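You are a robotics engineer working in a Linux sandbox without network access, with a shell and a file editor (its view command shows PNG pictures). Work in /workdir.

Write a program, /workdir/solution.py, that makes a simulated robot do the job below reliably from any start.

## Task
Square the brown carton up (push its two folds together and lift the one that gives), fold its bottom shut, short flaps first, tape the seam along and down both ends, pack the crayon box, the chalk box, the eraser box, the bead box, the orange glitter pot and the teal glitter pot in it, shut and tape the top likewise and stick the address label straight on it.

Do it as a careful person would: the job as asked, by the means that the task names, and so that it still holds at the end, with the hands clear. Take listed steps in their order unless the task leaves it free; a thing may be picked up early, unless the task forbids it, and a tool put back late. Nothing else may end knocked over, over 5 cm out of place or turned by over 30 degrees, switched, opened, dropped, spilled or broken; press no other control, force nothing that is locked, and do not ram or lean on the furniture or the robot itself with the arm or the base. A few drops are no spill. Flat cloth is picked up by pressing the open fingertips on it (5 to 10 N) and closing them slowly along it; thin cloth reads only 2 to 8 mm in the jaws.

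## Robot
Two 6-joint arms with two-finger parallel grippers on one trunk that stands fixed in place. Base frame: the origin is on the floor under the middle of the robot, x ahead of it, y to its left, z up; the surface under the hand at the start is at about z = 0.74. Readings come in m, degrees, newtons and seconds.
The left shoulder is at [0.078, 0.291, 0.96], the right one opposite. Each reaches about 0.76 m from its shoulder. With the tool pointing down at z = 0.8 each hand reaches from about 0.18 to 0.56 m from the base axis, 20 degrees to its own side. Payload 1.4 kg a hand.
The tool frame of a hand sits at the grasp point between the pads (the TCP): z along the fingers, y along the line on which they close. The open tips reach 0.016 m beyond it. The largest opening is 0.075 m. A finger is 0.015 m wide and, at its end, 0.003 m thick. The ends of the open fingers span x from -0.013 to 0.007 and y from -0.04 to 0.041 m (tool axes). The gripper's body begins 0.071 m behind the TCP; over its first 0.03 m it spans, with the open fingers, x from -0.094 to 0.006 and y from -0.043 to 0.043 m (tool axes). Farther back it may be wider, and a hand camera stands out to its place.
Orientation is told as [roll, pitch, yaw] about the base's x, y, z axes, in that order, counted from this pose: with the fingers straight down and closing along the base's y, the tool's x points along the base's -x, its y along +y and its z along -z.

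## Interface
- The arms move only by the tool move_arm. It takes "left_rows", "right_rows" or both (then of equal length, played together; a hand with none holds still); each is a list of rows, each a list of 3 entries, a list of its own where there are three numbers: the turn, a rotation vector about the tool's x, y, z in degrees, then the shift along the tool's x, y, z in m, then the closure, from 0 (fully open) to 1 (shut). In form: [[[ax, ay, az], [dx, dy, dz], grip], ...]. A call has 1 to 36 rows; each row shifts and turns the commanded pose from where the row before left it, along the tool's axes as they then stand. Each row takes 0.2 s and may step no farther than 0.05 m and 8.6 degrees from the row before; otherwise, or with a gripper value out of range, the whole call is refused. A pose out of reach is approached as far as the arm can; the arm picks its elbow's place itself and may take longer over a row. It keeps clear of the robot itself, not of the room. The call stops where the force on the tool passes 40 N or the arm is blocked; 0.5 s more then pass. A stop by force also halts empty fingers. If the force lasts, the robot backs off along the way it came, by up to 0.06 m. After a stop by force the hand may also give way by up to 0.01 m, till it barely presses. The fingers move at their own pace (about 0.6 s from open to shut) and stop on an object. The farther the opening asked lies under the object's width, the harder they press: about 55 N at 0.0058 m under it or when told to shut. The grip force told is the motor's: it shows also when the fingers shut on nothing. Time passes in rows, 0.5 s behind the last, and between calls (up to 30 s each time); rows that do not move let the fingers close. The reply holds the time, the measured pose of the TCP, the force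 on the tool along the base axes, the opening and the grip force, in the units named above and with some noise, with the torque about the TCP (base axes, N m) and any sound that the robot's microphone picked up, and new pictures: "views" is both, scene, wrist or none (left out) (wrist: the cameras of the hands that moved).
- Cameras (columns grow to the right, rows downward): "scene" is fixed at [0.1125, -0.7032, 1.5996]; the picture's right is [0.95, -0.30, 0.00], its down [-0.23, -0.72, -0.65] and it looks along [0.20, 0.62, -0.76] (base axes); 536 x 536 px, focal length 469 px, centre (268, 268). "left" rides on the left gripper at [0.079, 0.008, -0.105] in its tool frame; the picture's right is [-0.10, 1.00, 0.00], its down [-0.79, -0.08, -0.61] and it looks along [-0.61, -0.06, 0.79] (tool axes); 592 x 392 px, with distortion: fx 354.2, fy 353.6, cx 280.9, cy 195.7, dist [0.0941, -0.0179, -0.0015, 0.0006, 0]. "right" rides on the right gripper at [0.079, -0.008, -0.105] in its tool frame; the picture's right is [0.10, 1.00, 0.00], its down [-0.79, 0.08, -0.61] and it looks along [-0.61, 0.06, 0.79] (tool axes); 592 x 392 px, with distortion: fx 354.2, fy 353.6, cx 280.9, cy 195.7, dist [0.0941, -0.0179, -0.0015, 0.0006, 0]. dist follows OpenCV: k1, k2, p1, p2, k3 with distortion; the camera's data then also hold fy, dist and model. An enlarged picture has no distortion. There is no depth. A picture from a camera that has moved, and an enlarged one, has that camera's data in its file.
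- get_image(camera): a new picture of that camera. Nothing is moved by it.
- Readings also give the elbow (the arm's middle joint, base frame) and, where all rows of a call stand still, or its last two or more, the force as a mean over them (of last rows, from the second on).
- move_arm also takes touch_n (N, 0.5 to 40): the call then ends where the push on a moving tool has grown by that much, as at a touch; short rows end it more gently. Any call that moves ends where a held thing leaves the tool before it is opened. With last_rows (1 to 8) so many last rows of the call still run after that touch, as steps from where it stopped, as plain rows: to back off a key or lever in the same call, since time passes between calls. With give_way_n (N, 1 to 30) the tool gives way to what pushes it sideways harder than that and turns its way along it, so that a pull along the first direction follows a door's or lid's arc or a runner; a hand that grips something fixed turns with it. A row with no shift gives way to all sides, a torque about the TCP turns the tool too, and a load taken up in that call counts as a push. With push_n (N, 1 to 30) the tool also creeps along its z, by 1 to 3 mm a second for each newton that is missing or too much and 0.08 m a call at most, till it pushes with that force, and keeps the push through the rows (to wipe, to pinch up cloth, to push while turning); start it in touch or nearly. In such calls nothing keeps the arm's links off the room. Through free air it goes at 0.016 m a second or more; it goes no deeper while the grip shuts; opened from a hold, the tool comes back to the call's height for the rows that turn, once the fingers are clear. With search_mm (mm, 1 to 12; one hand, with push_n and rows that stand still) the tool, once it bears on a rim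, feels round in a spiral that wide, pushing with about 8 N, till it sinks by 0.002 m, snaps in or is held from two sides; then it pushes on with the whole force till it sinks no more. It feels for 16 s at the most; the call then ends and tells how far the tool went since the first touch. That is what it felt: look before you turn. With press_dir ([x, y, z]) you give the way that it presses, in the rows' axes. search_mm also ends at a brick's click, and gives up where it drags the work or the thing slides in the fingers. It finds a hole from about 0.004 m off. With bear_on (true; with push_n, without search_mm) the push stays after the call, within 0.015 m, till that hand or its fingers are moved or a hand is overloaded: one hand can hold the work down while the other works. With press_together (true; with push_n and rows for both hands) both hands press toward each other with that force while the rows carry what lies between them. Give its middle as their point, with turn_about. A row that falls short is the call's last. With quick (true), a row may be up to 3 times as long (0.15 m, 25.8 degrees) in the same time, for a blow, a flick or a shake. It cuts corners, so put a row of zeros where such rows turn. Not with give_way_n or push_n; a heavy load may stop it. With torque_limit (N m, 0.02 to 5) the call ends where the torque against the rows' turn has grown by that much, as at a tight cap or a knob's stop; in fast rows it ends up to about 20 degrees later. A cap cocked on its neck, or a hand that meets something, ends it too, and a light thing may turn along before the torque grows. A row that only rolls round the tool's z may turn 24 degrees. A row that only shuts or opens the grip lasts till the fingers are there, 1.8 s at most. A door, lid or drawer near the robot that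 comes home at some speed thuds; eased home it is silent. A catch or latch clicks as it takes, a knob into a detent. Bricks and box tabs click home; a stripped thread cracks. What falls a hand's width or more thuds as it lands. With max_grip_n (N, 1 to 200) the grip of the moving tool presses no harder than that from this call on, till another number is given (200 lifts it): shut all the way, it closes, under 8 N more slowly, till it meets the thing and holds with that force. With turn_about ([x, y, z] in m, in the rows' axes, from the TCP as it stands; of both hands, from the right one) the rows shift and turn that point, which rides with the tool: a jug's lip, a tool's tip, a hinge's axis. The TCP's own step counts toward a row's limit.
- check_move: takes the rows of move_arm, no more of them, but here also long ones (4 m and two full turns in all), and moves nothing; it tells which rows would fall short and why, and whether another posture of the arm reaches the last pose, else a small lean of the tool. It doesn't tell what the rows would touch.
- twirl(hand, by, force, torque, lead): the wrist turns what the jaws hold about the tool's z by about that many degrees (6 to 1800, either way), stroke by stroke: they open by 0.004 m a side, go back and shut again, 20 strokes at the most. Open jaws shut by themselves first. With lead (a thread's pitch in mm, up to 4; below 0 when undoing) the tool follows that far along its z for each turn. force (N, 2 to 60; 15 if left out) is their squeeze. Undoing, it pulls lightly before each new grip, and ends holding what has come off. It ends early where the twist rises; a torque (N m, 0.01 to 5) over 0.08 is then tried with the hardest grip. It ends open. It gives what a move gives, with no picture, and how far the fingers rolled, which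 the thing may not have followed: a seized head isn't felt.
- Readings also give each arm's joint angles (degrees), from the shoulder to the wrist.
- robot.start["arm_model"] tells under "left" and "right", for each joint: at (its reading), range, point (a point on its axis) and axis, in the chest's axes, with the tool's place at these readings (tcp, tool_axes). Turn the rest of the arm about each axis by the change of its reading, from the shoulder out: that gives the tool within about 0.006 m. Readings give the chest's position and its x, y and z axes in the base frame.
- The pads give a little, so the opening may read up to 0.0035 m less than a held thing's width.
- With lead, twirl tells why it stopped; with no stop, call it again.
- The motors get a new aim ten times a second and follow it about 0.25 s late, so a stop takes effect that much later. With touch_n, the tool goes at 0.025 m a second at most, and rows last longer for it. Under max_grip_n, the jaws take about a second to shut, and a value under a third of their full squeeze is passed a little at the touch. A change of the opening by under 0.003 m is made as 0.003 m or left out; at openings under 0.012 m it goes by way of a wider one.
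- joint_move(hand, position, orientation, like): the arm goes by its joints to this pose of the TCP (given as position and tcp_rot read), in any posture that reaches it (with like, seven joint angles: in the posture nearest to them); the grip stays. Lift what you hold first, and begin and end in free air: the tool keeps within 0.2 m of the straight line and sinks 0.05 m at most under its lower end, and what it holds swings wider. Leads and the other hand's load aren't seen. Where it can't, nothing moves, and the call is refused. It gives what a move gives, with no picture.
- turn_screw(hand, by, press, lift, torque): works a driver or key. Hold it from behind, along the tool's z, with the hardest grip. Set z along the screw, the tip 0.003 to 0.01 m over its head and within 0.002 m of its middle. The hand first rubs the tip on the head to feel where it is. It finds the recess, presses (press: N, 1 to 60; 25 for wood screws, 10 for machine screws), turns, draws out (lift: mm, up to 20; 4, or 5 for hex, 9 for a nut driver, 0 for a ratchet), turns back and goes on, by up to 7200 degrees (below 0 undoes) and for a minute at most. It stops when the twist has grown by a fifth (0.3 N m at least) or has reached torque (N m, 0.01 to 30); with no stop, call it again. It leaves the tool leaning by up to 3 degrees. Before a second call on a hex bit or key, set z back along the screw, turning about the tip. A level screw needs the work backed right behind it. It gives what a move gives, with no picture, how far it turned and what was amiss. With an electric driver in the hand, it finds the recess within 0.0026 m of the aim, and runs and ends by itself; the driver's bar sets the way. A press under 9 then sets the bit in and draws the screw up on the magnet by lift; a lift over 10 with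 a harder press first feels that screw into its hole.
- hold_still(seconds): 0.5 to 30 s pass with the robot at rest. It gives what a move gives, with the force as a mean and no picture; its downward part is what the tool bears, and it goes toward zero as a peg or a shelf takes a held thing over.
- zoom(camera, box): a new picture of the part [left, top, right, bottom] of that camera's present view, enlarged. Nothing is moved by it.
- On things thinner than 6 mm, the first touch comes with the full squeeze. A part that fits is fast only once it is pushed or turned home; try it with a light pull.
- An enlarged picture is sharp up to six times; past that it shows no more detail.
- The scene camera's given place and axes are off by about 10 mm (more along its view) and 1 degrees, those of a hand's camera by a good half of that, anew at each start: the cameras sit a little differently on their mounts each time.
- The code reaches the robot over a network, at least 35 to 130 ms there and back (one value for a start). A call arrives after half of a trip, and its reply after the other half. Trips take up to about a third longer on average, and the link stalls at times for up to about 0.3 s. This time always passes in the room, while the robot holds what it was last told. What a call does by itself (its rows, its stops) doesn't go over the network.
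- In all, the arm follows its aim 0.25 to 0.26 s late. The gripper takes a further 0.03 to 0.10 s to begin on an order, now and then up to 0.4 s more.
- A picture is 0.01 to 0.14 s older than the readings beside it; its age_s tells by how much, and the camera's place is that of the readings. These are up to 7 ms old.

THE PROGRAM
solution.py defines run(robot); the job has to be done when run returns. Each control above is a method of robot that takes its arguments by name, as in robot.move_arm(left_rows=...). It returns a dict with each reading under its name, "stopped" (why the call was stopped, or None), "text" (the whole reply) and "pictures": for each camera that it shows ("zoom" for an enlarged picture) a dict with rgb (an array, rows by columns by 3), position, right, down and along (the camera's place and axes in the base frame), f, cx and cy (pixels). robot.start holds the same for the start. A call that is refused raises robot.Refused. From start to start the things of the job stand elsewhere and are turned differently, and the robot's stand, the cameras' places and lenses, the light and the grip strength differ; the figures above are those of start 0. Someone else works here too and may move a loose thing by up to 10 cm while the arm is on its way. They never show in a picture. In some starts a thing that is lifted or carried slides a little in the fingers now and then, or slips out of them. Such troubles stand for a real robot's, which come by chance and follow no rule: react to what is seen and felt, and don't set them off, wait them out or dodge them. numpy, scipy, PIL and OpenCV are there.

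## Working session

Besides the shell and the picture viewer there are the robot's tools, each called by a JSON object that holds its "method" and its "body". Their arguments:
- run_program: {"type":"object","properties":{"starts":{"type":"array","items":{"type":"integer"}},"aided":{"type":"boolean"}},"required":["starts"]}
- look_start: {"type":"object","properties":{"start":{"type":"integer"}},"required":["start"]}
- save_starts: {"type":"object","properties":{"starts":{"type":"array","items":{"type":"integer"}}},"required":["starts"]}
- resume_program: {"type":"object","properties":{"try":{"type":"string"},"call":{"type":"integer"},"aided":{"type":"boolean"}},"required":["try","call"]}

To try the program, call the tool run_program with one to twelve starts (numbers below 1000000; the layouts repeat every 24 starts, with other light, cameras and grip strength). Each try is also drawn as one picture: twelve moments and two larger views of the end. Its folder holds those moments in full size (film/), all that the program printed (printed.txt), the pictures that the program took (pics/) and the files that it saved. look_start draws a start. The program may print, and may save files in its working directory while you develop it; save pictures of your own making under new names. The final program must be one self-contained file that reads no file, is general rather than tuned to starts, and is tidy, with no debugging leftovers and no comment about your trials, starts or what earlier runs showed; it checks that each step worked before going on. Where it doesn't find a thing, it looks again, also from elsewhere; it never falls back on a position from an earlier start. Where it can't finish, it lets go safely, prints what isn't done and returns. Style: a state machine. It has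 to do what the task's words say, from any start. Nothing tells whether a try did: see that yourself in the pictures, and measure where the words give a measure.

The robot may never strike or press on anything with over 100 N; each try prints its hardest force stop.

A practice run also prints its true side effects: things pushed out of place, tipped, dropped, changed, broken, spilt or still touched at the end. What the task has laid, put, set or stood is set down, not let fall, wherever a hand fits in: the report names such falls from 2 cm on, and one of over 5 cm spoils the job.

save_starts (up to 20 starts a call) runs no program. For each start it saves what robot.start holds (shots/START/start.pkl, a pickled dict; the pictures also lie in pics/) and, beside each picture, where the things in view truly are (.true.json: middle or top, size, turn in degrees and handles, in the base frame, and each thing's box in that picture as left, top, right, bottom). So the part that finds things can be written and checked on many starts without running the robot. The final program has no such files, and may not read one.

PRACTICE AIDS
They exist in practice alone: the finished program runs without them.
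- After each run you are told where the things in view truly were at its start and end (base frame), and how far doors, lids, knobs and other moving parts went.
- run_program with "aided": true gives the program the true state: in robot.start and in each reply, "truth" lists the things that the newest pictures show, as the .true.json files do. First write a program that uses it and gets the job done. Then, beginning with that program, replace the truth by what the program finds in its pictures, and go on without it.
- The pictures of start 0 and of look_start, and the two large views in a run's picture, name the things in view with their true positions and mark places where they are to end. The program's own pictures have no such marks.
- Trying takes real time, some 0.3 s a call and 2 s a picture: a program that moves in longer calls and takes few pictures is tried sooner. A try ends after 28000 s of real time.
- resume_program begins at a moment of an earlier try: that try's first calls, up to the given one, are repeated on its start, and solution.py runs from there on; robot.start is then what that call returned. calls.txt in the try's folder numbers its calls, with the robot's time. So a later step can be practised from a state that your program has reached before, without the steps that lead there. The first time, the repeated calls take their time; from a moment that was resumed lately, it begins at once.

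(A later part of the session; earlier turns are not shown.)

```bash
cd /workdir && cat src/*.py > tmp/lib.py && cd dev && cat > o_let.py <<'E'
exec(open('off.py').read())
for ck in ('164_start308/ck_0296','164_start309/ck_0304','164_start321/ck_0316'):
    job=load_job(ck); b=job.body; C=b.things['carton']; job.state='review'
    print(ck, C.upper)
    def play(paths,**o):
        for h,path in paths.items():
            a=b.arms[h]
            for k,(q,g,f) in enumerate(path):
                P=a.pose_at(q); m,r=a.balls(q[None])
                ds=[min((distance_to(C.flap(s,1,ang),m[0])-r).min() for ang in (50,)) for s in (RIGHT,LEFT)]
                if k<14: print('  ',h,k,ints(1000*C.pose.local(P@TIP)),'z',ints(100*P.R[:,2]@C.pose.R),'g%.2f'%g,ints(1000*vec(*ds)))
            a.q=a.aim=path[-1][0]; a.grip=path[-1][1]; a.force=path[-1][2]
    b.play=play
    job.let_go()
    break
E
python3 o_let.py
```

```text
164_start308/ck_0296 (90.0, 90.0, 90.0, 90.0)
   left 0 (-70,8,48) z (88,0,-47) g0.07 (-6,-9)
   left 1 (-70,8,48) z (88,0,-47) g0.07 (-6,-9)
   left 2 (-70,8,48) z (88,0,-47) g0.07 (-6,-9)
   left 3 (-70,8,48) z (88,0,-47) g0.07 (-6,-9)
   left 4 (-70,8,48) z (88,0,-47) g0.07 (-6,-9)
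   left 5 (-70,8,48) z (88,0,-47) g0.07 (-6,-9)
   right 0 (63,41,91) z (6,40,-91) g1.00 (36,3)
   left 0 (-87,7,47) z (88,-1,-47) g0.07 (0,-8)
   left 1 (-103,6,46) z (89,-2,-45) g0.07 (10,8)
   left 2 (-117,4,45) z (90,-5,-43) g0.07 (23,22)
   left 3 (-129,3,45) z (91,-7,-41) g0.07 (31,32)
   left 4 (-138,3,44) z (92,-10,-39) g0.07 (39,42)
   left 5 (-138,3,44) z (92,-10,-39) g0.07 (39,42)
   right 0 (60,33,107) z (6,41,-91) g1.00 (41,11)
   right 1 (57,25,124) z (5,43,-90) g1.00 (44,26)
   right 2 (54,17,139) z (4,46,-89) g1.00 (50,42)
   right 3 (52,10,152) z (3,50,-87) g1.00 (59,56)
   right 4 (52,10,152) z (3,50,-87) g1.00 (59,56)
   left 0 (-146,42,33) z (88,-3,-47) g0.07 (60,47)
   left 1 (-161,80,24) z (83,3,-56) g0.07 (87,58)
   left 2 (-177,118,17) z (78,9,-62) g0.07 (117,66)
   left 3 (-193,156,11) z (72,16,-68) g0.07 (151,88)
   left 4 (-214,192,6) z (65,22,-73) g0.07 (188,120)
   left 5 (-239,225,2) z (57,26,-78) g0.07 (227,154)
   left 6 (-269,253,-1) z (49,28,-82) g0.07 (263,191)
   left 7 (-302,278,-3) z (41,29,-86) g0.07 (299,229)
   left 8 (-339,297,-3) z (34,28,-90) g0.07 (335,266)
   left 9 (-377,311,-2) z (26,25,-93) g0.07 (369,303)
   left 10 (-417,320,1) z (20,21,-96) g0.07 (403,339)
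   left 11 (-458,323,5) z (14,16,-98) g0.07 (410,374)
   left 12 (-498,319,11) z (11,9,-99) g0.07 (415,408)
   left 13 (-537,311,19) z (9,2,-100) g0.07 (421,414)
   right 0 (84,-16,158) z (6,50,-86) g1.00 (60,72)
   right 1 (115,-44,165) z (10,51,-85) g1.00 (73,94)
   right 2 (143,-75,170) z (14,51,-85) g1.00 (99,126)
   right 3 (167,-111,165) z (17,47,-86) g1.00 (125,157)
   right 4 (187,-148,159) z (20,44,-88) g1.00 (152,193)
   right 5 (203,-187,154) z (22,40,-89) g1.00 (179,231)
   right 6 (216,-227,148) z (24,36,-90) g1.00 (208,269)
   right 7 (225,-268,143) z (25,32,-91) g1.00 (240,308)
   right 8 (229,-310,137) z (26,28,-92) g1.00 (273,347)
   right 9 (230,-353,132) z (26,24,-94) g1.00 (308,385)
   right 10 (226,-395,126) z (26,20,-95) g1.00 (342,417)
   right 11 (218,-436,121) z (25,16,-96) g1.00 (368,445)
   right 12 (206,-476,116) z (23,12,-96) g1.00 (375,452)
   right 13 (189,-515,111) z (22,9,-97) g1.00 (382,458)
```

```bash
cd /workdir && cat src/g3_tape.py; grep -a -h -A3 "== survey" runs/1[4-6]*/log.txt | grep -a " gun " | awk '{print $7}' | sort | uniq -c
```

```text
# ---------------------------------------------------------------- the tape gun
#
# The gun's frame: x toward its nose, z up from the plate that it lies on. To tape, the hand must hold the
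# handle with its camera toward the nose, which the wrist only manages once the gun has been laid askew.

ROLLER, ROLLER_RADIUS = vec(.143, -.05, .029), .012
GUN_BALLS = vec((.137, -.051, .014, .014), (.137, -.051, .042, .014), (.105, -.035, .028, .028), (.032, .009, .028, .056),
                (-.06, -.017, .029, .016), (-.1, -.017, .029, .016), (-.142, -.017, .029, .016))
GUN_FEET = vec((-.03, -.02, 0), (.05, .03, 0), (.06, -.04, 0))
LEG = .042
ON_EDGE = Pose(vec(0, 0, .05), rot(Y, -21) @ rot(X, -90))
LEANING = BASE.turned(rot(X, -20), vec(0, .062, 0))


def gun_grip(tilt, turn=0, back=0.0):
    return tip_at(vec(-.055 - back, -.017, .005), rot(Y, -tilt) @ rot(Z, turn) @ DOWN)


def edge_grip(tilt, turn):
    """A grip for a gun that has fallen and stands on its roll and the end of its handle."""
    return tip_at(vec(-.06, -.002, .029), rot(X, 90) @ rot(Y, -tilt) @ rot(Z, turn) @ DOWN)


REVERSED = gun_grip(10, 180)


def is_flat(gun):
    return gun.R[2, 2] > .7


def laying(grip):
    """The hand's pose for laying the gun flat. From the side it can only lay it nearly so."""
    return grip if abs(grip.R[2, 1]) < .7 else LEANING @ grip


def gun_room(gun, obstacles):
    return min((distance_to(box, gun @ GUN_BALLS[:, :3]) - GUN_BALLS[:, 3]).min() for box in obstacles)


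def grip_rooms(body, places, grips, obstacles=()):
    """For each place of the gun, the least room that the hand has for taking it in these grips."""
    return body.easiest("right", [[(place @ grip).shifted(up * Z) for grip in grips for up in (0, .07)] for place in places],
                        obstacles, width=.05)


def grip_for(body, gun, wanted):
    """The wanted grip if there is room for it, or else the best one for the gun as it lies."""
    if is_flat(gun):
        options = [(wanted, -40)] * (wanted is not None) + [
            (gun_grip(tilt, turn, back), .01 * tilt + turn / 6 + 1000 * back)
            for tilt in (10, 16, 22, 28, 40) for turn in (0, 180) for back in (0, .03, .06)]
    else:
        options = [(edge_grip(tilt, turn), .1 * abs(tilt)) for tilt in (-20, -10, 0, 10, 20) for turn in (0, 180)]
    tall = [box for box in body.hulls(but="gun") if box.half.min() > .007]
    rooms = [grip_rooms(body, [gun], [grip], tall) for grip, _ in options]
    best = np.argmin([crowding(room, 8) + cost for room, (_, cost) in zip(rooms, options)]); log("  gun grip", best, round(options[best][1], 2), ints(rooms[0]), ints(rooms[best]))
    return options[best][0]


def gun_rest(body, held, wanted, obstacles, on_table):
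    """A free place where the gun can be laid down as it is held and, if there is one, taken up in the wanted grip."""
    places = [level(x, y, TABLE, yaw) for x in np.arange(.21, .6, .015) for y in np.arange(-.63, -.1, .015)
              for yaw in (*range(-100, -20, 5), *range(20, 111, 5))]
    places, grips = [place for place in places if on_table(place @ GUN_FEET).min() > .005], [laying(held), wanted]
    for grip in grips:
        rooms = grip_rooms(body, places, [grip])
        places = [place for place, room in zip(places, rooms) if room > min(6, rooms.max() - 3)]
    balls = np.array([place @ GUN_BALLS[:, :3] for place in places])
    gaps = np.min([(distance_to(box, balls) - GUN_BALLS[:, 3]).min(1) for box in obstacles], 0)
    rooms = grip_rooms(body, places, grips, obstacles)
    footing = np.array([min(on_table(place @ GUN_FEET).min(), .04) for place in places])
    best = np.argmax(np.minimum(1000 * gaps, 30) + np.minimum(rooms, 20) + 250 * footing - 30 * ((gaps < .008) | (rooms < 6)))
    log("  gun rest", places[best].p, round(places[best].yaw), round(1000 * gaps[best]), round(rooms[best]), round(1000 * footing[best]))
    return places[best]


def over_gun(body, gun, grip):
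    body.approach("right", (gun @ grip).shifted(.07 * Z), closure(.05), 0)


def holds_gun(body, flat=True):
    return abs(body.right.width - (.021 if flat else .03)) < .007


def take_gun(body, gun, grip):
    """From above the gun, take it up; tell whether the jaws hold its handle."""
    pose, arm = gun @ grip, body.right
    body.move(right=pose.shifted(.025 * Z))
    body.settle("right")
    body.move(right=pose, speed=.03)
    body.settle("right", tries=1)
    body.move(right=[1, 1, 1, 1], max_grip_n=200); arms("gun", ["right"])
    if not holds_gun(body, is_flat(gun)):
        body.move(right=[closure(.05)] * 3 + [pose.shifted(.07 * Z)])
        return False
    del body.things["gun"]
    arm.carry(arm.pose.inverse() @ gun, GUN_BALLS, 4.3, vec(.02, 0, .028))
    body.move(right=pose.shifted(.07 * Z), speed=.08)
    return holds_gun(body, is_flat(gun))


def lay_gun(body, gun):
    arm = body.right
    pose = gun.shifted(.004 * Z) @ laying(arm.held.inverse())
    body.travel("right", pose.shifted(.07 * Z))
    body.move(right=pose.shifted(.012 * Z), speed=.1)
    body.settle("right")
    body.move(right=pose, speed=.022)
    arm.carry()
    out = drawn_back(pose, .045 * (pose.R[2, 2] > -.5))
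    body.move(right=[pose] + [closure(arm.width + .018)] * 3 + [out, out.shifted(.07 * Z)], speed=.1)


class Taping:
    """The gun's way over a shut carton. In the seam's frame x runs from the far end to the near end and z is
    the height over the lid; the gun leans into the way that it goes."""

    def __init__(self, body, carton):
        self.body, self.arm = body, body.right
        self.seam = carton.pose @ level(0, 0, HINGE_HEIGHT[LEFT] + SKIN, 180)
        self.trim = np.zeros(3)
        self.arm.presses_at = self.arm.held @ ROLLER

    def pose(self, x, z, lean):
        R = np.column_stack([-sin(lean) * X - cos(lean) * Z, sin(lean) * Z - cos(lean) * X, Y])
        return self.seam @ Pose(vec(x, 0, z) + self.trim - R @ ROLLER, R) @ self.arm.held.inverse()

    @property
    def roller(self):
        return self.seam.local(self.arm.pose @ self.arm.presses_at)

    def roll(self, x, z, lean, push_x=0.0, push_z=0.0):
        """Go to a place, pressing. What the soft arm falls short of it across the push is added next time."""
        push = vec(push_x, 0, push_z)
        self.body.move(right=(self.pose(x, z, lean), self.seam.R @ push), speed=.05)
        short = vec(x, 0, z) - self.roller
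        self.trim = np.clip(self.trim + .6 * (short - dot(short, unit(push)) * unit(push)), -.025, .025)
        log("  #%d" % self.body.robot.calls, ints(vec(1000 * x, 1000 * z, lean, push_x, push_z)), ints(1000 * self.roller), "trim", ints(1000 * self.trim))
        if .005 - END < self.roller[0] < END - .02 and self.roller[2] < -.005:
            raise Trouble("the carton has given way to the gun")

    def begin(self):
        """Up the far wall, over its edge and on until the roller holds both flaps.

        The soft arm springs ahead from the edge. So the push turns downward as soon as the roller is up on it."""
        wall = -END - ROLLER_RADIUS
        self.body.approach("right", self.pose(wall - .03, -LEG, -15), None, 0)
        self.body.move(right=self.pose(wall - .014, -LEG, -15), speed=.05)
        self.body.settle("right")
        self.trim[2], self.body.heard = .008, ""
        self.roll(wall, -LEG, -15, 3)
        wall = self.roller[0]
        for z in (-LEG, -.031, -.022, -.015):
            self.roll(wall, z, -15, 5)
        if "rip" not in self.body.heard:
            raise Trouble("the tape does not unwind")
        climbed = rounded = 0
        while True:
            x, _, z = self.roller
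            wall = x if z < -.004 else wall
            if x > wall + .014:
                break
            if climbed + rounded > 24:
                raise Trouble("the roller does not get over the edge")
            if x < wall + .0095:
                self.roll(wall, min(.003 * climbed - .011, z + .012, .024), -15, max(.4 * climbed - 2, 2))
                climbed += 1
            else:
                self.trim[::2] = 0
                self.roll(x + .003, max(z, .004), -15, min(2 + .6 * rounded, 6), -1 - .2 * rounded)
                rounded += 1
        self.trim[::2] = 0
        for x in np.linspace(max(x - .008, wall + .02), -.02, 5):
            self.roll(x, ROLLER_RADIUS, 25 + 250 * x, 0, -6)
            if self.roller[2] < -.005:
                raise Trouble("the roller has not got over the edge")

    def finish(self):
        """Along the seam, over the near edge and down the wall, ever harder until tape is heard to unwind there.

        Then tip the blade into the tape."""
        for x in (.01, .045, .075, END - .01):
            self.roll(x, ROLLER_RADIUS, 25 + 250 * x, 0, -6)
        top = self.roller[2]
        for _ in range(12):
            x, _, z = self.roller
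            if z < top - ROLLER_RADIUS - .005:
                break
            round_edge = np.degrees(np.arccos(np.clip(1 - (top - z - .002) / ROLLER_RADIUS, 0, 1)))
            ahead = min(round_edge + 20, 90)
            self.roll(x + .007 * cos(ahead), z - .007 * sin(ahead), 52, -3 * sin(round_edge), -3 * cos(round_edge))
        wall, self.trim[0] = self.roller[0], 0
        self.roll(wall, min(-.015, self.roller[2]), 52, -9)
        if self.roller[2] > -LEG / 2:
            self.body.heard = ""
        for push in (9, 12, 15):
            for z in (-.03, -LEG):
                self.roll(wall, z, 52, -push)
            if "rip" in self.body.heard:
                break
        for lean in (38, 25):
            self.roll(wall, -LEG, lean, -7)
        self.body.move(right=[(self.pose(wall + .035, -.04, 25), FREE), self.pose(wall + .04, .05, 25)], speed=.08)

    def hold_down(self, carton):
        """Move the left hand from the seam to the left flap, to hold the carton against the gun.

        The more the near end is turned toward the left arm, the nearer to it that arm must press to stay out of the way."""
        ways = stack([self.pose(*key) for key in ((-.02, .012, 20), (.04, .012, 35), (.09, .012, 48), (.12, .01, 52), (.12, -LEG, 52),
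                                                  (.16, .05, 25))])
        along = np.clip(-.008 * (carton.pose.yaw + 35), 0, .05)
        put_finger(self.body, "left", [self.seam @ vec(along, -.06, .002)], carton, 18, self.arm.angles(ways))
      1 s0.92
     71 s1.00
```

```bash
cd /workdir && cat > tmp/e.py <<'E'
exec(open('dev/ed.py').read())
between('g7_see', '    def overviews(self', '    def confirm(self', '''    def overviews(self, sought=()):
        """Pictures of the table: from the scene camera, and then from hands that are free to look round.

        The hands begin where what is still sought was last seen. They never look quite the same way twice, because
        their fingers hide things. The gun's handle may stick out over the table's edge."""
        body, margin = self.body, .12 * (sought == ["gun"])
        body.park(*body.idle)
        camera = body.overview()
        if body.table is TABLE_MIDDLE:
            body.table = table_top(camera)
        yield camera.confine(body.table, margin)
        for target in [self.places[name].p for name in sought if name in self.places] + self.LOOKOUTS:
            hand = "left" if target[1] > 0 else "right"
            if hand in body.idle:
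                camera = body.view(hand, target + body.random.uniform(-1, 1, 3) * vec(.04, .04, 0), .4)
                body.park(hand)
                yield camera.confine(body.table, margin)

    def seek(self, *names):
        """Look for things all over the table; give the names of those that were not found.

        Half a gun does not tell how it is turned, so the search goes on for a better view."""
        missing = list(names)
        for camera in self.overviews(missing):
            for name in list(missing):
                fit = spot(self.unmistakable(name, camera), LOOKS[name]); seen(name, fit, [camera])
                if name == "gun" and fit.own < .72:
                    fit = max(fit, spot(camera, FALLEN_GUN), key=lambda fit: merit(fit) * (fit.seen > .4)); seen(name, fit, [camera])
                if is_sure(fit, .25 if name == "card" else .4):
                    self.note(name, fit.found)
                    if name != "gun" or fit.seen > .7:
                        missing.remove(name)
            if not missing:
                break
        return missing

    def find(self, name):
        if self.seek(name):
            raise Trouble(f"the {name} is not to be seen")
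        return self.places[name]

''')
E
cat dev/ed.py; grep -n "def put_finger" -A22 src/*.py | cut -d- -f3- | cut -c1-170; grep -n "def in_joints" -A16 src/b_arm.py
```

```text
def sub(f,a,b,n=1):
    f='/workdir/src/'+f+'.py' if '/' not in f else f
    s=open(f).read(); assert s.count(a)>=1,(f,a); open(f,'w').write(s.replace(a,b) if n==0 else s.replace(a,b,n))
def between(f,a,b,new):
    f='/workdir/src/'+f+'.py' if '/' not in f else f
    s=open(f).read(); i=s.index(a); j=s.index(b,i) if b else len(s); open(f,'w').write(s[:i]+new+s[j:])
src/g6_label.py:26:def put_finger(body, hand, points, carton, force, partners):
    """Press shut fingertips on the lid at the first of these points; give tool axes that suit them all."""
    arm = body.arms[hand]
    R = body.attitude(hand, [points[0] + .03 * Z, *points[::-1]], [TABLE_TOP] + body.surroundings,
                      [[carton.hull]] * (len(points) + 1), partners)
    if arm.force.any():
        body.move(**{hand: [FREE, arm.aimed.shifted(.04 * Z)]}, speed=.08)
    body.approach(hand, tip_at(points[0] + .025 * Z, R), 1, 0)
    body.move(**{hand: [tip_at(points[0], R), -force * Z]}, speed=.05)
    return R


class Labelling:
    """The right hand pinches the label's free end, draws it off, and lays it from its other end on.

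    The pinch has a bearing in the label's plane and one or the other finger on top. The hand cannot be
    held level, so the held end is pitched and twisted, at the feeder and over the lid, as far as needed.
    A twisted label lands askew, so the plan may choose one of the other places for the carton."""

    def __init__(self, body, label, carton, elsewhere=()):
        self.body, self.label, self.taken = body, label, False
        self.others = [TABLE_TOP] + [thing for name, thing in body.things.items() if name not in ("carton", "feeder")]
        bends, picks = [(pitch, twist) for pitch in (0, 10, 20, 30, 40) for twist in (0, 10, 20, 30, 38)], {}
216:    def in_joints(self, rows):
217-        """Rows of (pose, grip, force) with motor angles for the poses. The arm stops short of poses just beyond its reach."""
218-        q, reached, least = self.aim, self.aimed, min(-3, room_in_joints(self.aim) - 1)
219-        for pose, grip, force in rows:
220-            if self.room(pose) > least:
221-                q, reached = self.angles(pose), pose
222-            elif norm(pose.p - reached.p) > .03:
223-                raise Trouble(f"the {self.hand} arm cannot reach")
224-            yield q, grip, force
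225-
226-    def balls(self, q, width=None):
227-        """Middles (rows by balls by 3) and radii of balls that cover the arm and its load."""
228-        p, R, links = true_chain(self.hand, q, self.errors)
229-        finger = FINGER_BALLS + vec(0, (self.width if width is None else width) / 2, 0, 0)
230-        tool = np.vstack([finger, finger * vec(1, -1, 1, 1), PALM_BALLS, self.load])
231-        spots = [(0, 1, .5, .05), (0, 1, .8, .05), (1, 2, .3, .06), (2, 3, .25, .04), (2, 3, .5, .04),
232-                 (2, 3, .75, .04), (2, 3, 1, .045), (3, 4, 1, .038), (4, 5, 1, .04)]
```

```bash
cd /workdir && cat >> tmp/e.py <<'E'
sub('h_job', '''        """Put down what is held, stop pressing, and draw the hands back, clear of flaps that may spring up."""''',
'''        """Put down what is held, stop pressing, and draw the hands back.

        The hand on the lid goes straight up, or the flaps would spring against it and take the carton along."""''')
sub('h_job', '''        for hand, arm in body.arms.items():
            arm.carry()
            body.move(**{hand: [FREE] + [closure(arm.width + .02)] * 3 * arm.pinching}, max_grip_n=200)
        if self.state == "review":
            body.things["carton"] = body.things["carton"]._replace(upper=OPEN)
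''', '''        if self.state == "review":
            body.things["carton"] = body.things["carton"]._replace(upper=OPEN)
            if body.left.force.any() and not body.left.pinching:
                body.move(left=FREE)
                body.move(left=body.left.aimed.shifted(.07 * Z), speed=.08)
        for hand, arm in body.arms.items():
            arm.carry()
            body.move(**{hand: [FREE] + [closure(arm.width + .02)] * 3 * arm.pinching}, max_grip_n=200)
''')
sub('h_job', '''        if "gun" not in self.body.things:
            self.eyes.find("gun")
        return "check_tape" if''', '''        self.eyes.seek("gun")
        return "check_tape" if''')
E
python3 tmp/e.py && cat > dev/y7.py <<'E'
SNAPS = False
def experiment(job, body):
    drive(job, ('tape',), 6)
    job.__class__ = type('Job', (Job,), {})
    once = job.__class__
    def fake(self):
        del once.tape, body.things['gun']
        raise Trouble('test: gun forgotten')
    once.tape = fake
    drive(job, ('turn',), 6)
E
bash dev/b.sh dev/y7.py 164_start308/296 164_start309/304 164_start321/316
```

```text
resume: runs/164_start308/ck_0296_tape.pkl at 555.3
resume: runs/164_start309/ck_0304_tape.pkl at 584.2
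resume: runs/164_start321/ck_0316_tape.pkl at 584.0
```

{"method": "resume_program", "body": {"try": "164_start308", "call": 296, "aided": true}}

```text
start 308: the program ran to its end; ended at 836 s after 132 calls; force stops 0; side effects: none; picture: runs/165_start308/film.png
truly, at the start (base frame, m): brown carton middle [0.449, 0.183, 0.742], turned -94.0 degrees; crayon box middle [0.656, 0.129, 0.75], turned -149.0 degrees; brown carton inside top [0.41, 0.186, 0.818], turned -94.0 degrees; chalk box middle [0.447, 0.497, 0.752], turned 168.0 degrees; eraser box middle [0.711, 0.475, 0.754], turned 12.0 degrees; bead box middle [0.717, 0.337, 0.755], turned -44.0 degrees; orange glitter pot middle [0.597, 0.428, 0.761], turned 89.0 degrees; teal glitter pot middle [0.428, 0.37, 0.761], turned -137.0 degrees; address label middle [0.55, -0.353, 0.815], turned -74.0 degrees; brown carton back bottom flap middle [0.355, 0.039, 0.751], turned to 0.0 degrees (shut 90.0, open 0.0); brown carton left bottom flap middle [0.372, 0.219, 0.748], turned to 0.0 degrees (shut 90.0, open 0.0); brown carton back wall middle [0.439, 0.033, 0.751], turned to 178.0 degrees (shut 90.0, open 0.0); brown carton front bottom flap middle [0.366, 0.189, 0.742], turned to 0.0 degrees (shut 90.0, open 0.0); brown carton left wall middle [0.451, 0.213, 0.748], turned to 2.0 degrees (shut 90.0, open 0.0); brown carton back top flap middle [0.522, 0.028, 0.751], turned to 0.0 degrees (shut 90.0, open 0.0); red tape gun middle [0.478, -0.164, 0.769], turned 2.0 degrees
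truly, at the end (base frame, m): brown carton middle [0.441, -0.102, 0.861], turned -31.0 degrees; crayon box middle [0.656, 0.129, 0.75], turned -149.0 degrees; brown carton inside top [0.481, -0.037, 0.901], turned -31.0 degrees; chalk box middle [0.447, 0.497, 0.752], turned 168.0 degrees; eraser box middle [0.711, 0.475, 0.754], turned 12.0 degrees; bead box middle [0.717, 0.337, 0.755], turned -44.0 degrees; orange glitter pot middle [0.597, 0.428, 0.761], turned 89.0 degrees; teal glitter pot middle [0.351, 0.381, 0.761], turned -134.0 degrees; address label middle [0.55, -0.353, 0.815], turned -74.0 degrees; red tape gun middle [0.346, -0.527, 0.769], turned 51.0 degrees
truly, parts that move: brown carton back bottom flap turns from 90 (shut) to 0 (open) degrees: 0 at the start, -3.4 to 90.3 on the way, 90.2 at the end; brown carton left bottom flap turns from 90 (shut) to 0 (open) degrees: 0 at the start, 0 to 104.3 on the way, 89.9 at the end; brown carton back wall turns from 90 (shut) to 0 (open) degrees: 178 at the start, 51 to 178 on the way, 91 at the end; brown carton front bottom flap turns from 90 (shut) to 0 (open) degrees: 0 at the start, -1.2 to 90.3 on the way, 90.2 at the end; brown carton left wall turns from 90 (shut) to 0 (open) degrees: 2 at the start, 2 to 129 on the way, 89 at the end; brown carton back top flap turns from 90 (shut) to 0 (open) degrees: 0 at the start, -0.1 to 6.6 on the way, 1.4 at the end; brown carton left top flap turns from 90 (shut) to 0 (open) degrees: 0 at the start, -1.2 to 1.5 on the way, -1.1 at the end; brown carton front top flap turns from 90 (shut) to 0 (open) degrees: 0 at the start, -2.1 to 1.6 on the way, 1.4 at the end
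tape: test: gun forgotten
state turn todo 9
```

{"method": "resume_program", "body": {"try": "164_start309", "call": 304, "aided": true}}

```text
start 309: the program ran to its end; ended at 868 s after 129 calls; force stops 0; side effects: none; picture: runs/166_start309/film.png
truly, at the start (base frame, m): brown carton middle [0.468, 0.076, 0.742], turned -69.0 degrees; crayon box middle [0.48, 0.329, 0.75], turned -127.0 degrees; brown carton inside top [0.431, 0.062, 0.818], turned -69.0 degrees; chalk box middle [0.35, 0.299, 0.752], turned 71.0 degrees; eraser box middle [0.38, 0.424, 0.754], turned -1.0 degrees; bead box middle [0.481, 0.427, 0.755], turned -170.0 degrees; orange glitter pot middle [0.632, 0.346, 0.761], turned 46.0 degrees; teal glitter pot middle [0.661, 0.439, 0.761], turned -41.0 degrees; address label middle [0.44, -0.421, 0.815], turned -94.0 degrees; brown carton front bottom flap middle [0.39, 0.046, 0.742], turned to 0.0 degrees (shut 90.0, open 0.0); brown carton left bottom flap middle [0.382, 0.075, 0.748], turned to 0.0 degrees (shut 90.0, open 0.0); brown carton back bottom flap middle [0.443, -0.094, 0.751], turned to 0.0 degrees (shut 90.0, open 0.0); brown carton left wall middle [0.457, 0.104, 0.748], turned to 2.0 degrees (shut 90.0, open 0.0); brown carton left top flap middle [0.532, 0.133, 0.748], turned to 0.0 degrees (shut 90.0, open 0.0); brown carton back wall middle [0.522, -0.064, 0.751], turned to 178.0 degrees (shut 90.0, open 0.0); brown carton front top flap middle [0.546, 0.106, 0.742], turned to 0.0 degrees (shut 90.0, open 0.0)
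truly, at the end (base frame, m): brown carton middle [0.438, -0.105, 0.861], turned -34.0 degrees; crayon box middle [0.572, 0.485, 0.75], turned 169.0 degrees; brown carton inside top [0.481, -0.041, 0.901], turned -34.0 degrees; chalk box middle [0.411, 0.504, 0.752], turned 28.0 degrees; eraser box middle [0.38, 0.424, 0.754], turned -1.0 degrees; bead box middle [0.481, 0.427, 0.755], turned -170.0 degrees; orange glitter pot middle [0.632, 0.346, 0.761], turned 46.0 degrees; teal glitter pot middle [0.661, 0.439, 0.761], turned -41.0 degrees; address label middle [0.44, -0.421, 0.815], turned -94.0 degrees; red tape gun middle [0.364, -0.603, 0.769], turned 24.0 degrees; label feeder middle [0.466, -0.423, 0.777], turned -94.0 degrees
truly, parts that move: brown carton front bottom flap turns from 90 (shut) to 0 (open) degrees: 0 at the start, -1.2 to 90.3 on the way, 90.2 at the end; brown carton left bottom flap turns from 90 (shut) to 0 (open) degrees: 0 at the start, 0 to 106.2 on the way, 89.9 at the end; brown carton back bottom flap turns from 90 (shut) to 0 (open) degrees: 0 at the start, -7.3 to 90.3 on the way, 90.2 at the end; brown carton left wall turns from 90 (shut) to 0 (open) degrees: 2 at the start, 2 to 128.5 on the way, 88.5 at the end; brown carton left top flap turns from 90 (shut) to 0 (open) degrees: 0 at the start, 0 to 1.8 on the way, 0.5 at the end; brown carton back wall turns from 90 (shut) to 0 (open) degrees: 178 at the start, 51.5 to 178 on the way, 91.5 at the end; brown carton front top flap turns from 90 (shut) to 0 (open) degrees: 0 at the start, -1.6 to 1.5 on the way, 1 at the end; brown carton back top flap turns from 90 (shut) to 0 (open) degrees: 0 at the start, -0.1 to 5.7 on the way, 1.6 at the end
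tape: test: gun forgotten
state turn todo 9
```

{"method": "resume_program", "body": {"try": "164_start321", "call": 316, "aided": true}}

```text
start 321: the program ran to its end; ended at 860 s after 136 calls; force stops 0; side effects: none; picture: runs/167_start321/film.png
truly, at the start (base frame, m): brown carton middle [0.471, 0.166, 0.742], turned -114.0 degrees; crayon box middle [0.312, 0.285, 0.75], turned -48.0 degrees; brown carton inside top [0.435, 0.182, 0.818], turned -114.0 degrees; chalk box middle [0.359, 0.392, 0.752], turned 163.0 degrees; eraser box middle [0.479, 0.35, 0.754], turned -1.0 degrees; bead box middle [0.451, 0.453, 0.755], turned 99.0 degrees; orange glitter pot middle [0.652, 0.13, 0.761], turned -167.0 degrees; teal glitter pot middle [0.654, 0.313, 0.761], turned -139.0 degrees; address label middle [0.345, -0.392, 0.815], turned -108.0 degrees; brown carton right bottom flap middle [0.326, 0.033, 0.744], turned to -0.0 degrees (shut 90.0, open 0.0); brown carton back bottom flap middle [0.335, 0.062, 0.751], turned to 0.0 degrees (shut 90.0, open 0.0); brown carton left bottom flap middle [0.41, 0.226, 0.748], turned to 0.0 degrees (shut 90.0, open 0.0); brown carton front bottom flap middle [0.395, 0.2, 0.742], turned to 0.0 degrees (shut 90.0, open 0.0); brown carton back wall middle [0.411, 0.029, 0.751], turned to 178.0 degrees (shut 90.0, open 0.0); brown carton left wall middle [0.483, 0.194, 0.748], turned to 2.0 degrees (shut 90.0, open 0.0); brown carton back top flap middle [0.488, -0.005, 0.751], turned to 0.0 degrees (shut 90.0, open 0.0)
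truly, at the end (base frame, m): brown carton middle [0.42, -0.118, 0.861], turned -39.0 degrees; crayon box middle [0.351, 0.499, 0.75], turned 5.0 degrees; brown carton inside top [0.469, -0.059, 0.901], turned -39.0 degrees; chalk box middle [0.359, 0.392, 0.752], turned 163.0 degrees; eraser box middle [0.574, 0.381, 0.754], turned 9.0 degrees; bead box middle [0.451, 0.453, 0.755], turned 99.0 degrees; orange glitter pot middle [0.652, 0.13, 0.761], turned -167.0 degrees; teal glitter pot middle [0.654, 0.313, 0.761], turned -139.0 degrees; address label middle [0.345, -0.392, 0.815], turned -108.0 degrees; label feeder middle [0.37, -0.4, 0.777], turned -108.0 degrees
truly, parts that move: brown carton right bottom flap turns from 90 (shut) to 0 (open) degrees: -0 at the start, -0.2 to 119.8 on the way, 90 at the end; brown carton back bottom flap turns from 90 (shut) to 0 (open) degrees: 0 at the start, -3.9 to 90.3 on the way, 90.3 at the end; brown carton left bottom flap turns from 90 (shut) to 0 (open) degrees: 0 at the start, 0 to 112.5 on the way, 90 at the end; brown carton front bottom flap turns from 90 (shut) to 0 (open) degrees: 0 at the start, -1.2 to 90.3 on the way, 90.2 at the end; brown carton back wall turns from 90 (shut) to 0 (open) degrees: 178 at the start, 51.2 to 178 on the way, 91.2 at the end; brown carton left wall turns from 90 (shut) to 0 (open) degrees: 2 at the start, 2 to 128.8 on the way, 88.8 at the end; brown carton back top flap turns from 90 (shut) to 0 (open) degrees: 0 at the start, -0.1 to 8.2 on the way, 1.5 at the end; brown carton left top flap turns from 90 (shut) to 0 (open) degrees: 0 at the start, 0 to 1.6 on the way, 0.5 at the end
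tape: test: gun forgotten
state turn todo 9
```

```bash
cd /workdir; for d in runs/165_start308 runs/166_start309 runs/167_start321; do echo "--- $d"; grep -a -E "^==|TROUBLE| gun \(|carton \(|tape seen" $d/log.txt | cut -c1-190; done
```

```text
--- runs/165_start308
== tape #296 t555 wall 0
== tape #296 t555 wall 0
TROUBLE tape test: gun forgotten @fake:3593
== review #305 t574 wall 20
   #309 gun (345,-522) 52 o0.76 c1.24 s0.98 err (1,6) 2
   #318 carton (484,-45,861) -39 th91 (83,83,50,52) o0.93 c1.84 s2.86 |  Kb:52 Fb:49 Lb:88 Rb:88 Kw:91 Lw:89 in (486,-43,901) -39.0
== centre #318 t599 wall 54
== fold #318 t599 wall 54
   #327 carton (484,-43,861) -35 th90 (90,90,50,72) o0.92 c1.75 s1.30 |  Kb:76 Fb:49 Lb:89 Rb:89 Kw:91 Lw:89 in (487,-40,901) -36.0
   #342 carton (483,-38,861) -34 th90 (90,90,49,90) o0.93 c1.77 s1.16 |  Kb:90 Fb:49 Lb:90 Rb:90 Kw:91 Lw:89 Rw:89 in (483,-32,901) -32.0
   #349 carton (483,-35,861) -33 th90 (90,90,46,90) o0.93 c1.77 s1.05 |  Kb:90 Fb:46 Lb:90 Rb:90 Kw:91 Lw:89 Rw:89 in (484,-32,901) -32.0
== tape #351 t694 wall 197
   #355 gun (344,-526) 52 o0.80 c1.34 s0.31 err (0,2) 2
   #363 carton (482,-38,861) -32 th90 (90,90,92,93) o0.92 c1.84 s0.86 |  Kb:90 Fb:90 Lb:90 Kw:91 Lw:89 in (483,-34,901) -32.0
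   #415 gun (345,-524) 52 o0.81 c1.37 s0.29 err (-1,3) 1
== check_tape #418 t811 wall 416
   #419 carton (481,-40,861) -33 th90 (90,90,90,90) o0.96 c1.91 s1.00 |  in (481,-37,901) -31.0
  tape seen [1. 1. 1.]
== turn #428 t836 wall 441
--- runs/166_start309
== tape #304 t584 wall 0
== tape #304 t584 wall 0
TROUBLE tape test: gun forgotten @fake:3593
== review #313 t604 wall 21
   #317 gun (401,-605) 90 o1.00 c1.59 s0.45 err (39,-6) 66
   #321 gun (359,-600) 25 o0.93 c1.54 s0.86 err (-3,-1) 1
   #330 carton (474,-39,861) -38 th91 (83,85,50,54) o0.93 c1.83 s2.81 |  Kb:53 Fb:49 Lb:88 Rb:88 Kw:91 Lw:89 in (475,-35,901) -38.0
== centre #330 t637 wall 61
== fold #330 t637 wall 61
   #337 carton (477,-41,861) -37 th90 (90,90,50,78) o0.92 c1.74 s1.53 |  Kb:76 Fb:49 Lb:89 Rb:89 Kw:91 Lw:89 in (478,-40,901) -37.0
   #352 carton (480,-36,861) -36 th90 (90,90,49,90) o0.90 c1.70 s0.67 |  Kb:90 Fb:49 Lb:90 Rb:90 Kw:91 Lw:89 Rw:89 in (481,-33,901) -37.0
   #359 carton (479,-36,861) -36 th90 (90,90,44,90) o0.89 c1.61 s0.49 |  Kb:90 Fb:44 Lb:90 Rb:90 Kw:92 Lw:88 Rw:88 in (481,-34,901) -36.0
== tape #361 t723 wall 204
   #365 gun (358,-601) 24 o0.84 c1.40 s0.35 err (-4,-2) 0
   #374 carton (479,-37,861) -36 th90 (90,90,91,92) o0.95 c1.88 s0.95 |  Kb:90 Fb:90 Lb:90 Rb:90 Kw:92 Lw:88 in (480,-35,901) -36.0
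   #420 gun (362,-605) 25 o0.83 c1.40 s0.36 err (-2,-2) 1
== check_tape #423 t842 wall 446
   #424 carton (481,-45,861) -35 th90 (90,90,90,90) o0.95 c1.93 s1.00 |  in (481,-41,901) -34.0
  tape seen [1. 1. 1.]
== turn #433 t868 wall 477
--- runs/167_start321
== tape #316 t584 wall 0
== tape #316 t584 wall 0
TROUBLE tape test: gun forgotten @fake:3593
== review #325 t602 wall 19
   #329 gun (529,-455) 96 o0.99 c1.59 s0.51 err (28,5) 46 old
   #333 gun (508,-452) 51 o0.86 c1.54 s0.95 err (7,8) 1
   #342 carton (470,-55,861) -40 th88 (84,84,51,54) o0.93 c1.80 s2.86 |  Kb:53 Fb:50 Lb:88 Rb:88 Kw:91 Lw:89 in (468,-58,901) -40.0
== centre #342 t636 wall 58
== fold #342 t636 wall 58
   #351 carton (473,-57,861) -40 th90 (90,90,51,96) o0.92 c1.85 s1.45 |  Kb:76 Fb:50 Lb:88 Rb:89 Kw:91 Lw:89 in (471,-59,901) -40.0
   #365 carton (476,-55,861) -40 th90 (90,90,52,90) o0.91 c1.79 s0.76 |  Kb:90 Fb:50 Lb:90 Rb:90 Kw:91 Lw:89 Rw:89 in (474,-54,901) -40.0
   #371 carton (479,-55,861) -39 th90 (90,90,45,90) o0.83 c1.63 s0.52 |  Kb:90 Fb:44 Lb:90 Rb:90 Kw:91 Lw:89 Rw:89 in (475,-54,901) -39.0
== tape #373 t720 wall 197
   #379 gun (507,-452) 51 o0.80 c1.53 s0.32 err (6,8) 1
   #388 carton (473,-54,861) -40 th90 (90,90,90,91) o0.93 c1.88 s0.88 |  Kb:90 Fb:90 Lb:90 Rb:90 Kw:91 Lw:89 in (472,-57,901) -39.0
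   #439 gun (513,-444) 50 o0.78 c1.56 s0.26 err (7,10) 1
== check_tape #442 t837 wall 412
   #443 carton (471,-57,861) -39 th90 (90,90,90,90) o0.96 c1.94 s1.00 |  in (469,-59,901) -39.0
  tape seen [1. 1. 1.]
== turn #452 t860 wall 436
```

```bash
cd /workdir && python3 dev/strip.py; python3 dev/lint.py solution.py; wc -l solution.py; grep -n -E "log\(|dbg\(|arms\(\"|keep\(|dump\(|open\(|pickle|truth|SPY" solution.py | head; diff solution.py old/clean_162.py | grep -c '^[<>]'; cp solution.py old/clean_168.py; rm -rf src_168; cp -r src src_168
```

```text
LEFT 1476 the jaws (parts -1 to 0 of the way); only then do they shut."""
3398 lines; longest 149
unused local board_at_slit outer
undefined set()
3397 solution.py
521:    return gains if before is None or table.mean() > .35 or np.ptp(np.log(gains / before)) < .12 else before
1454:    def open(self, beyond=0):
2515:    weights = np.log(size // 4 + .5) - np.log(np.arange(1, size // 4 + 1))
2576:    shade = np.log((colours + 5) / np.median(colours[green & (inside(TABLE_MIDDLE, points) > 0)], 0))
2615:    slopes = [np.dstack(np.gradient(cv2.GaussianBlur(np.log(view.rgb.sum(-1) + 30), (0, 0), .9))[::-1]) * view.seen[..., None]
2670:    shades, seen = np.log(colours + 5), seen.all(0)
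3149:        squaring.open()
3167:    def reopen(self):
3173:        squaring.open(tube.corner + 8)
54
```

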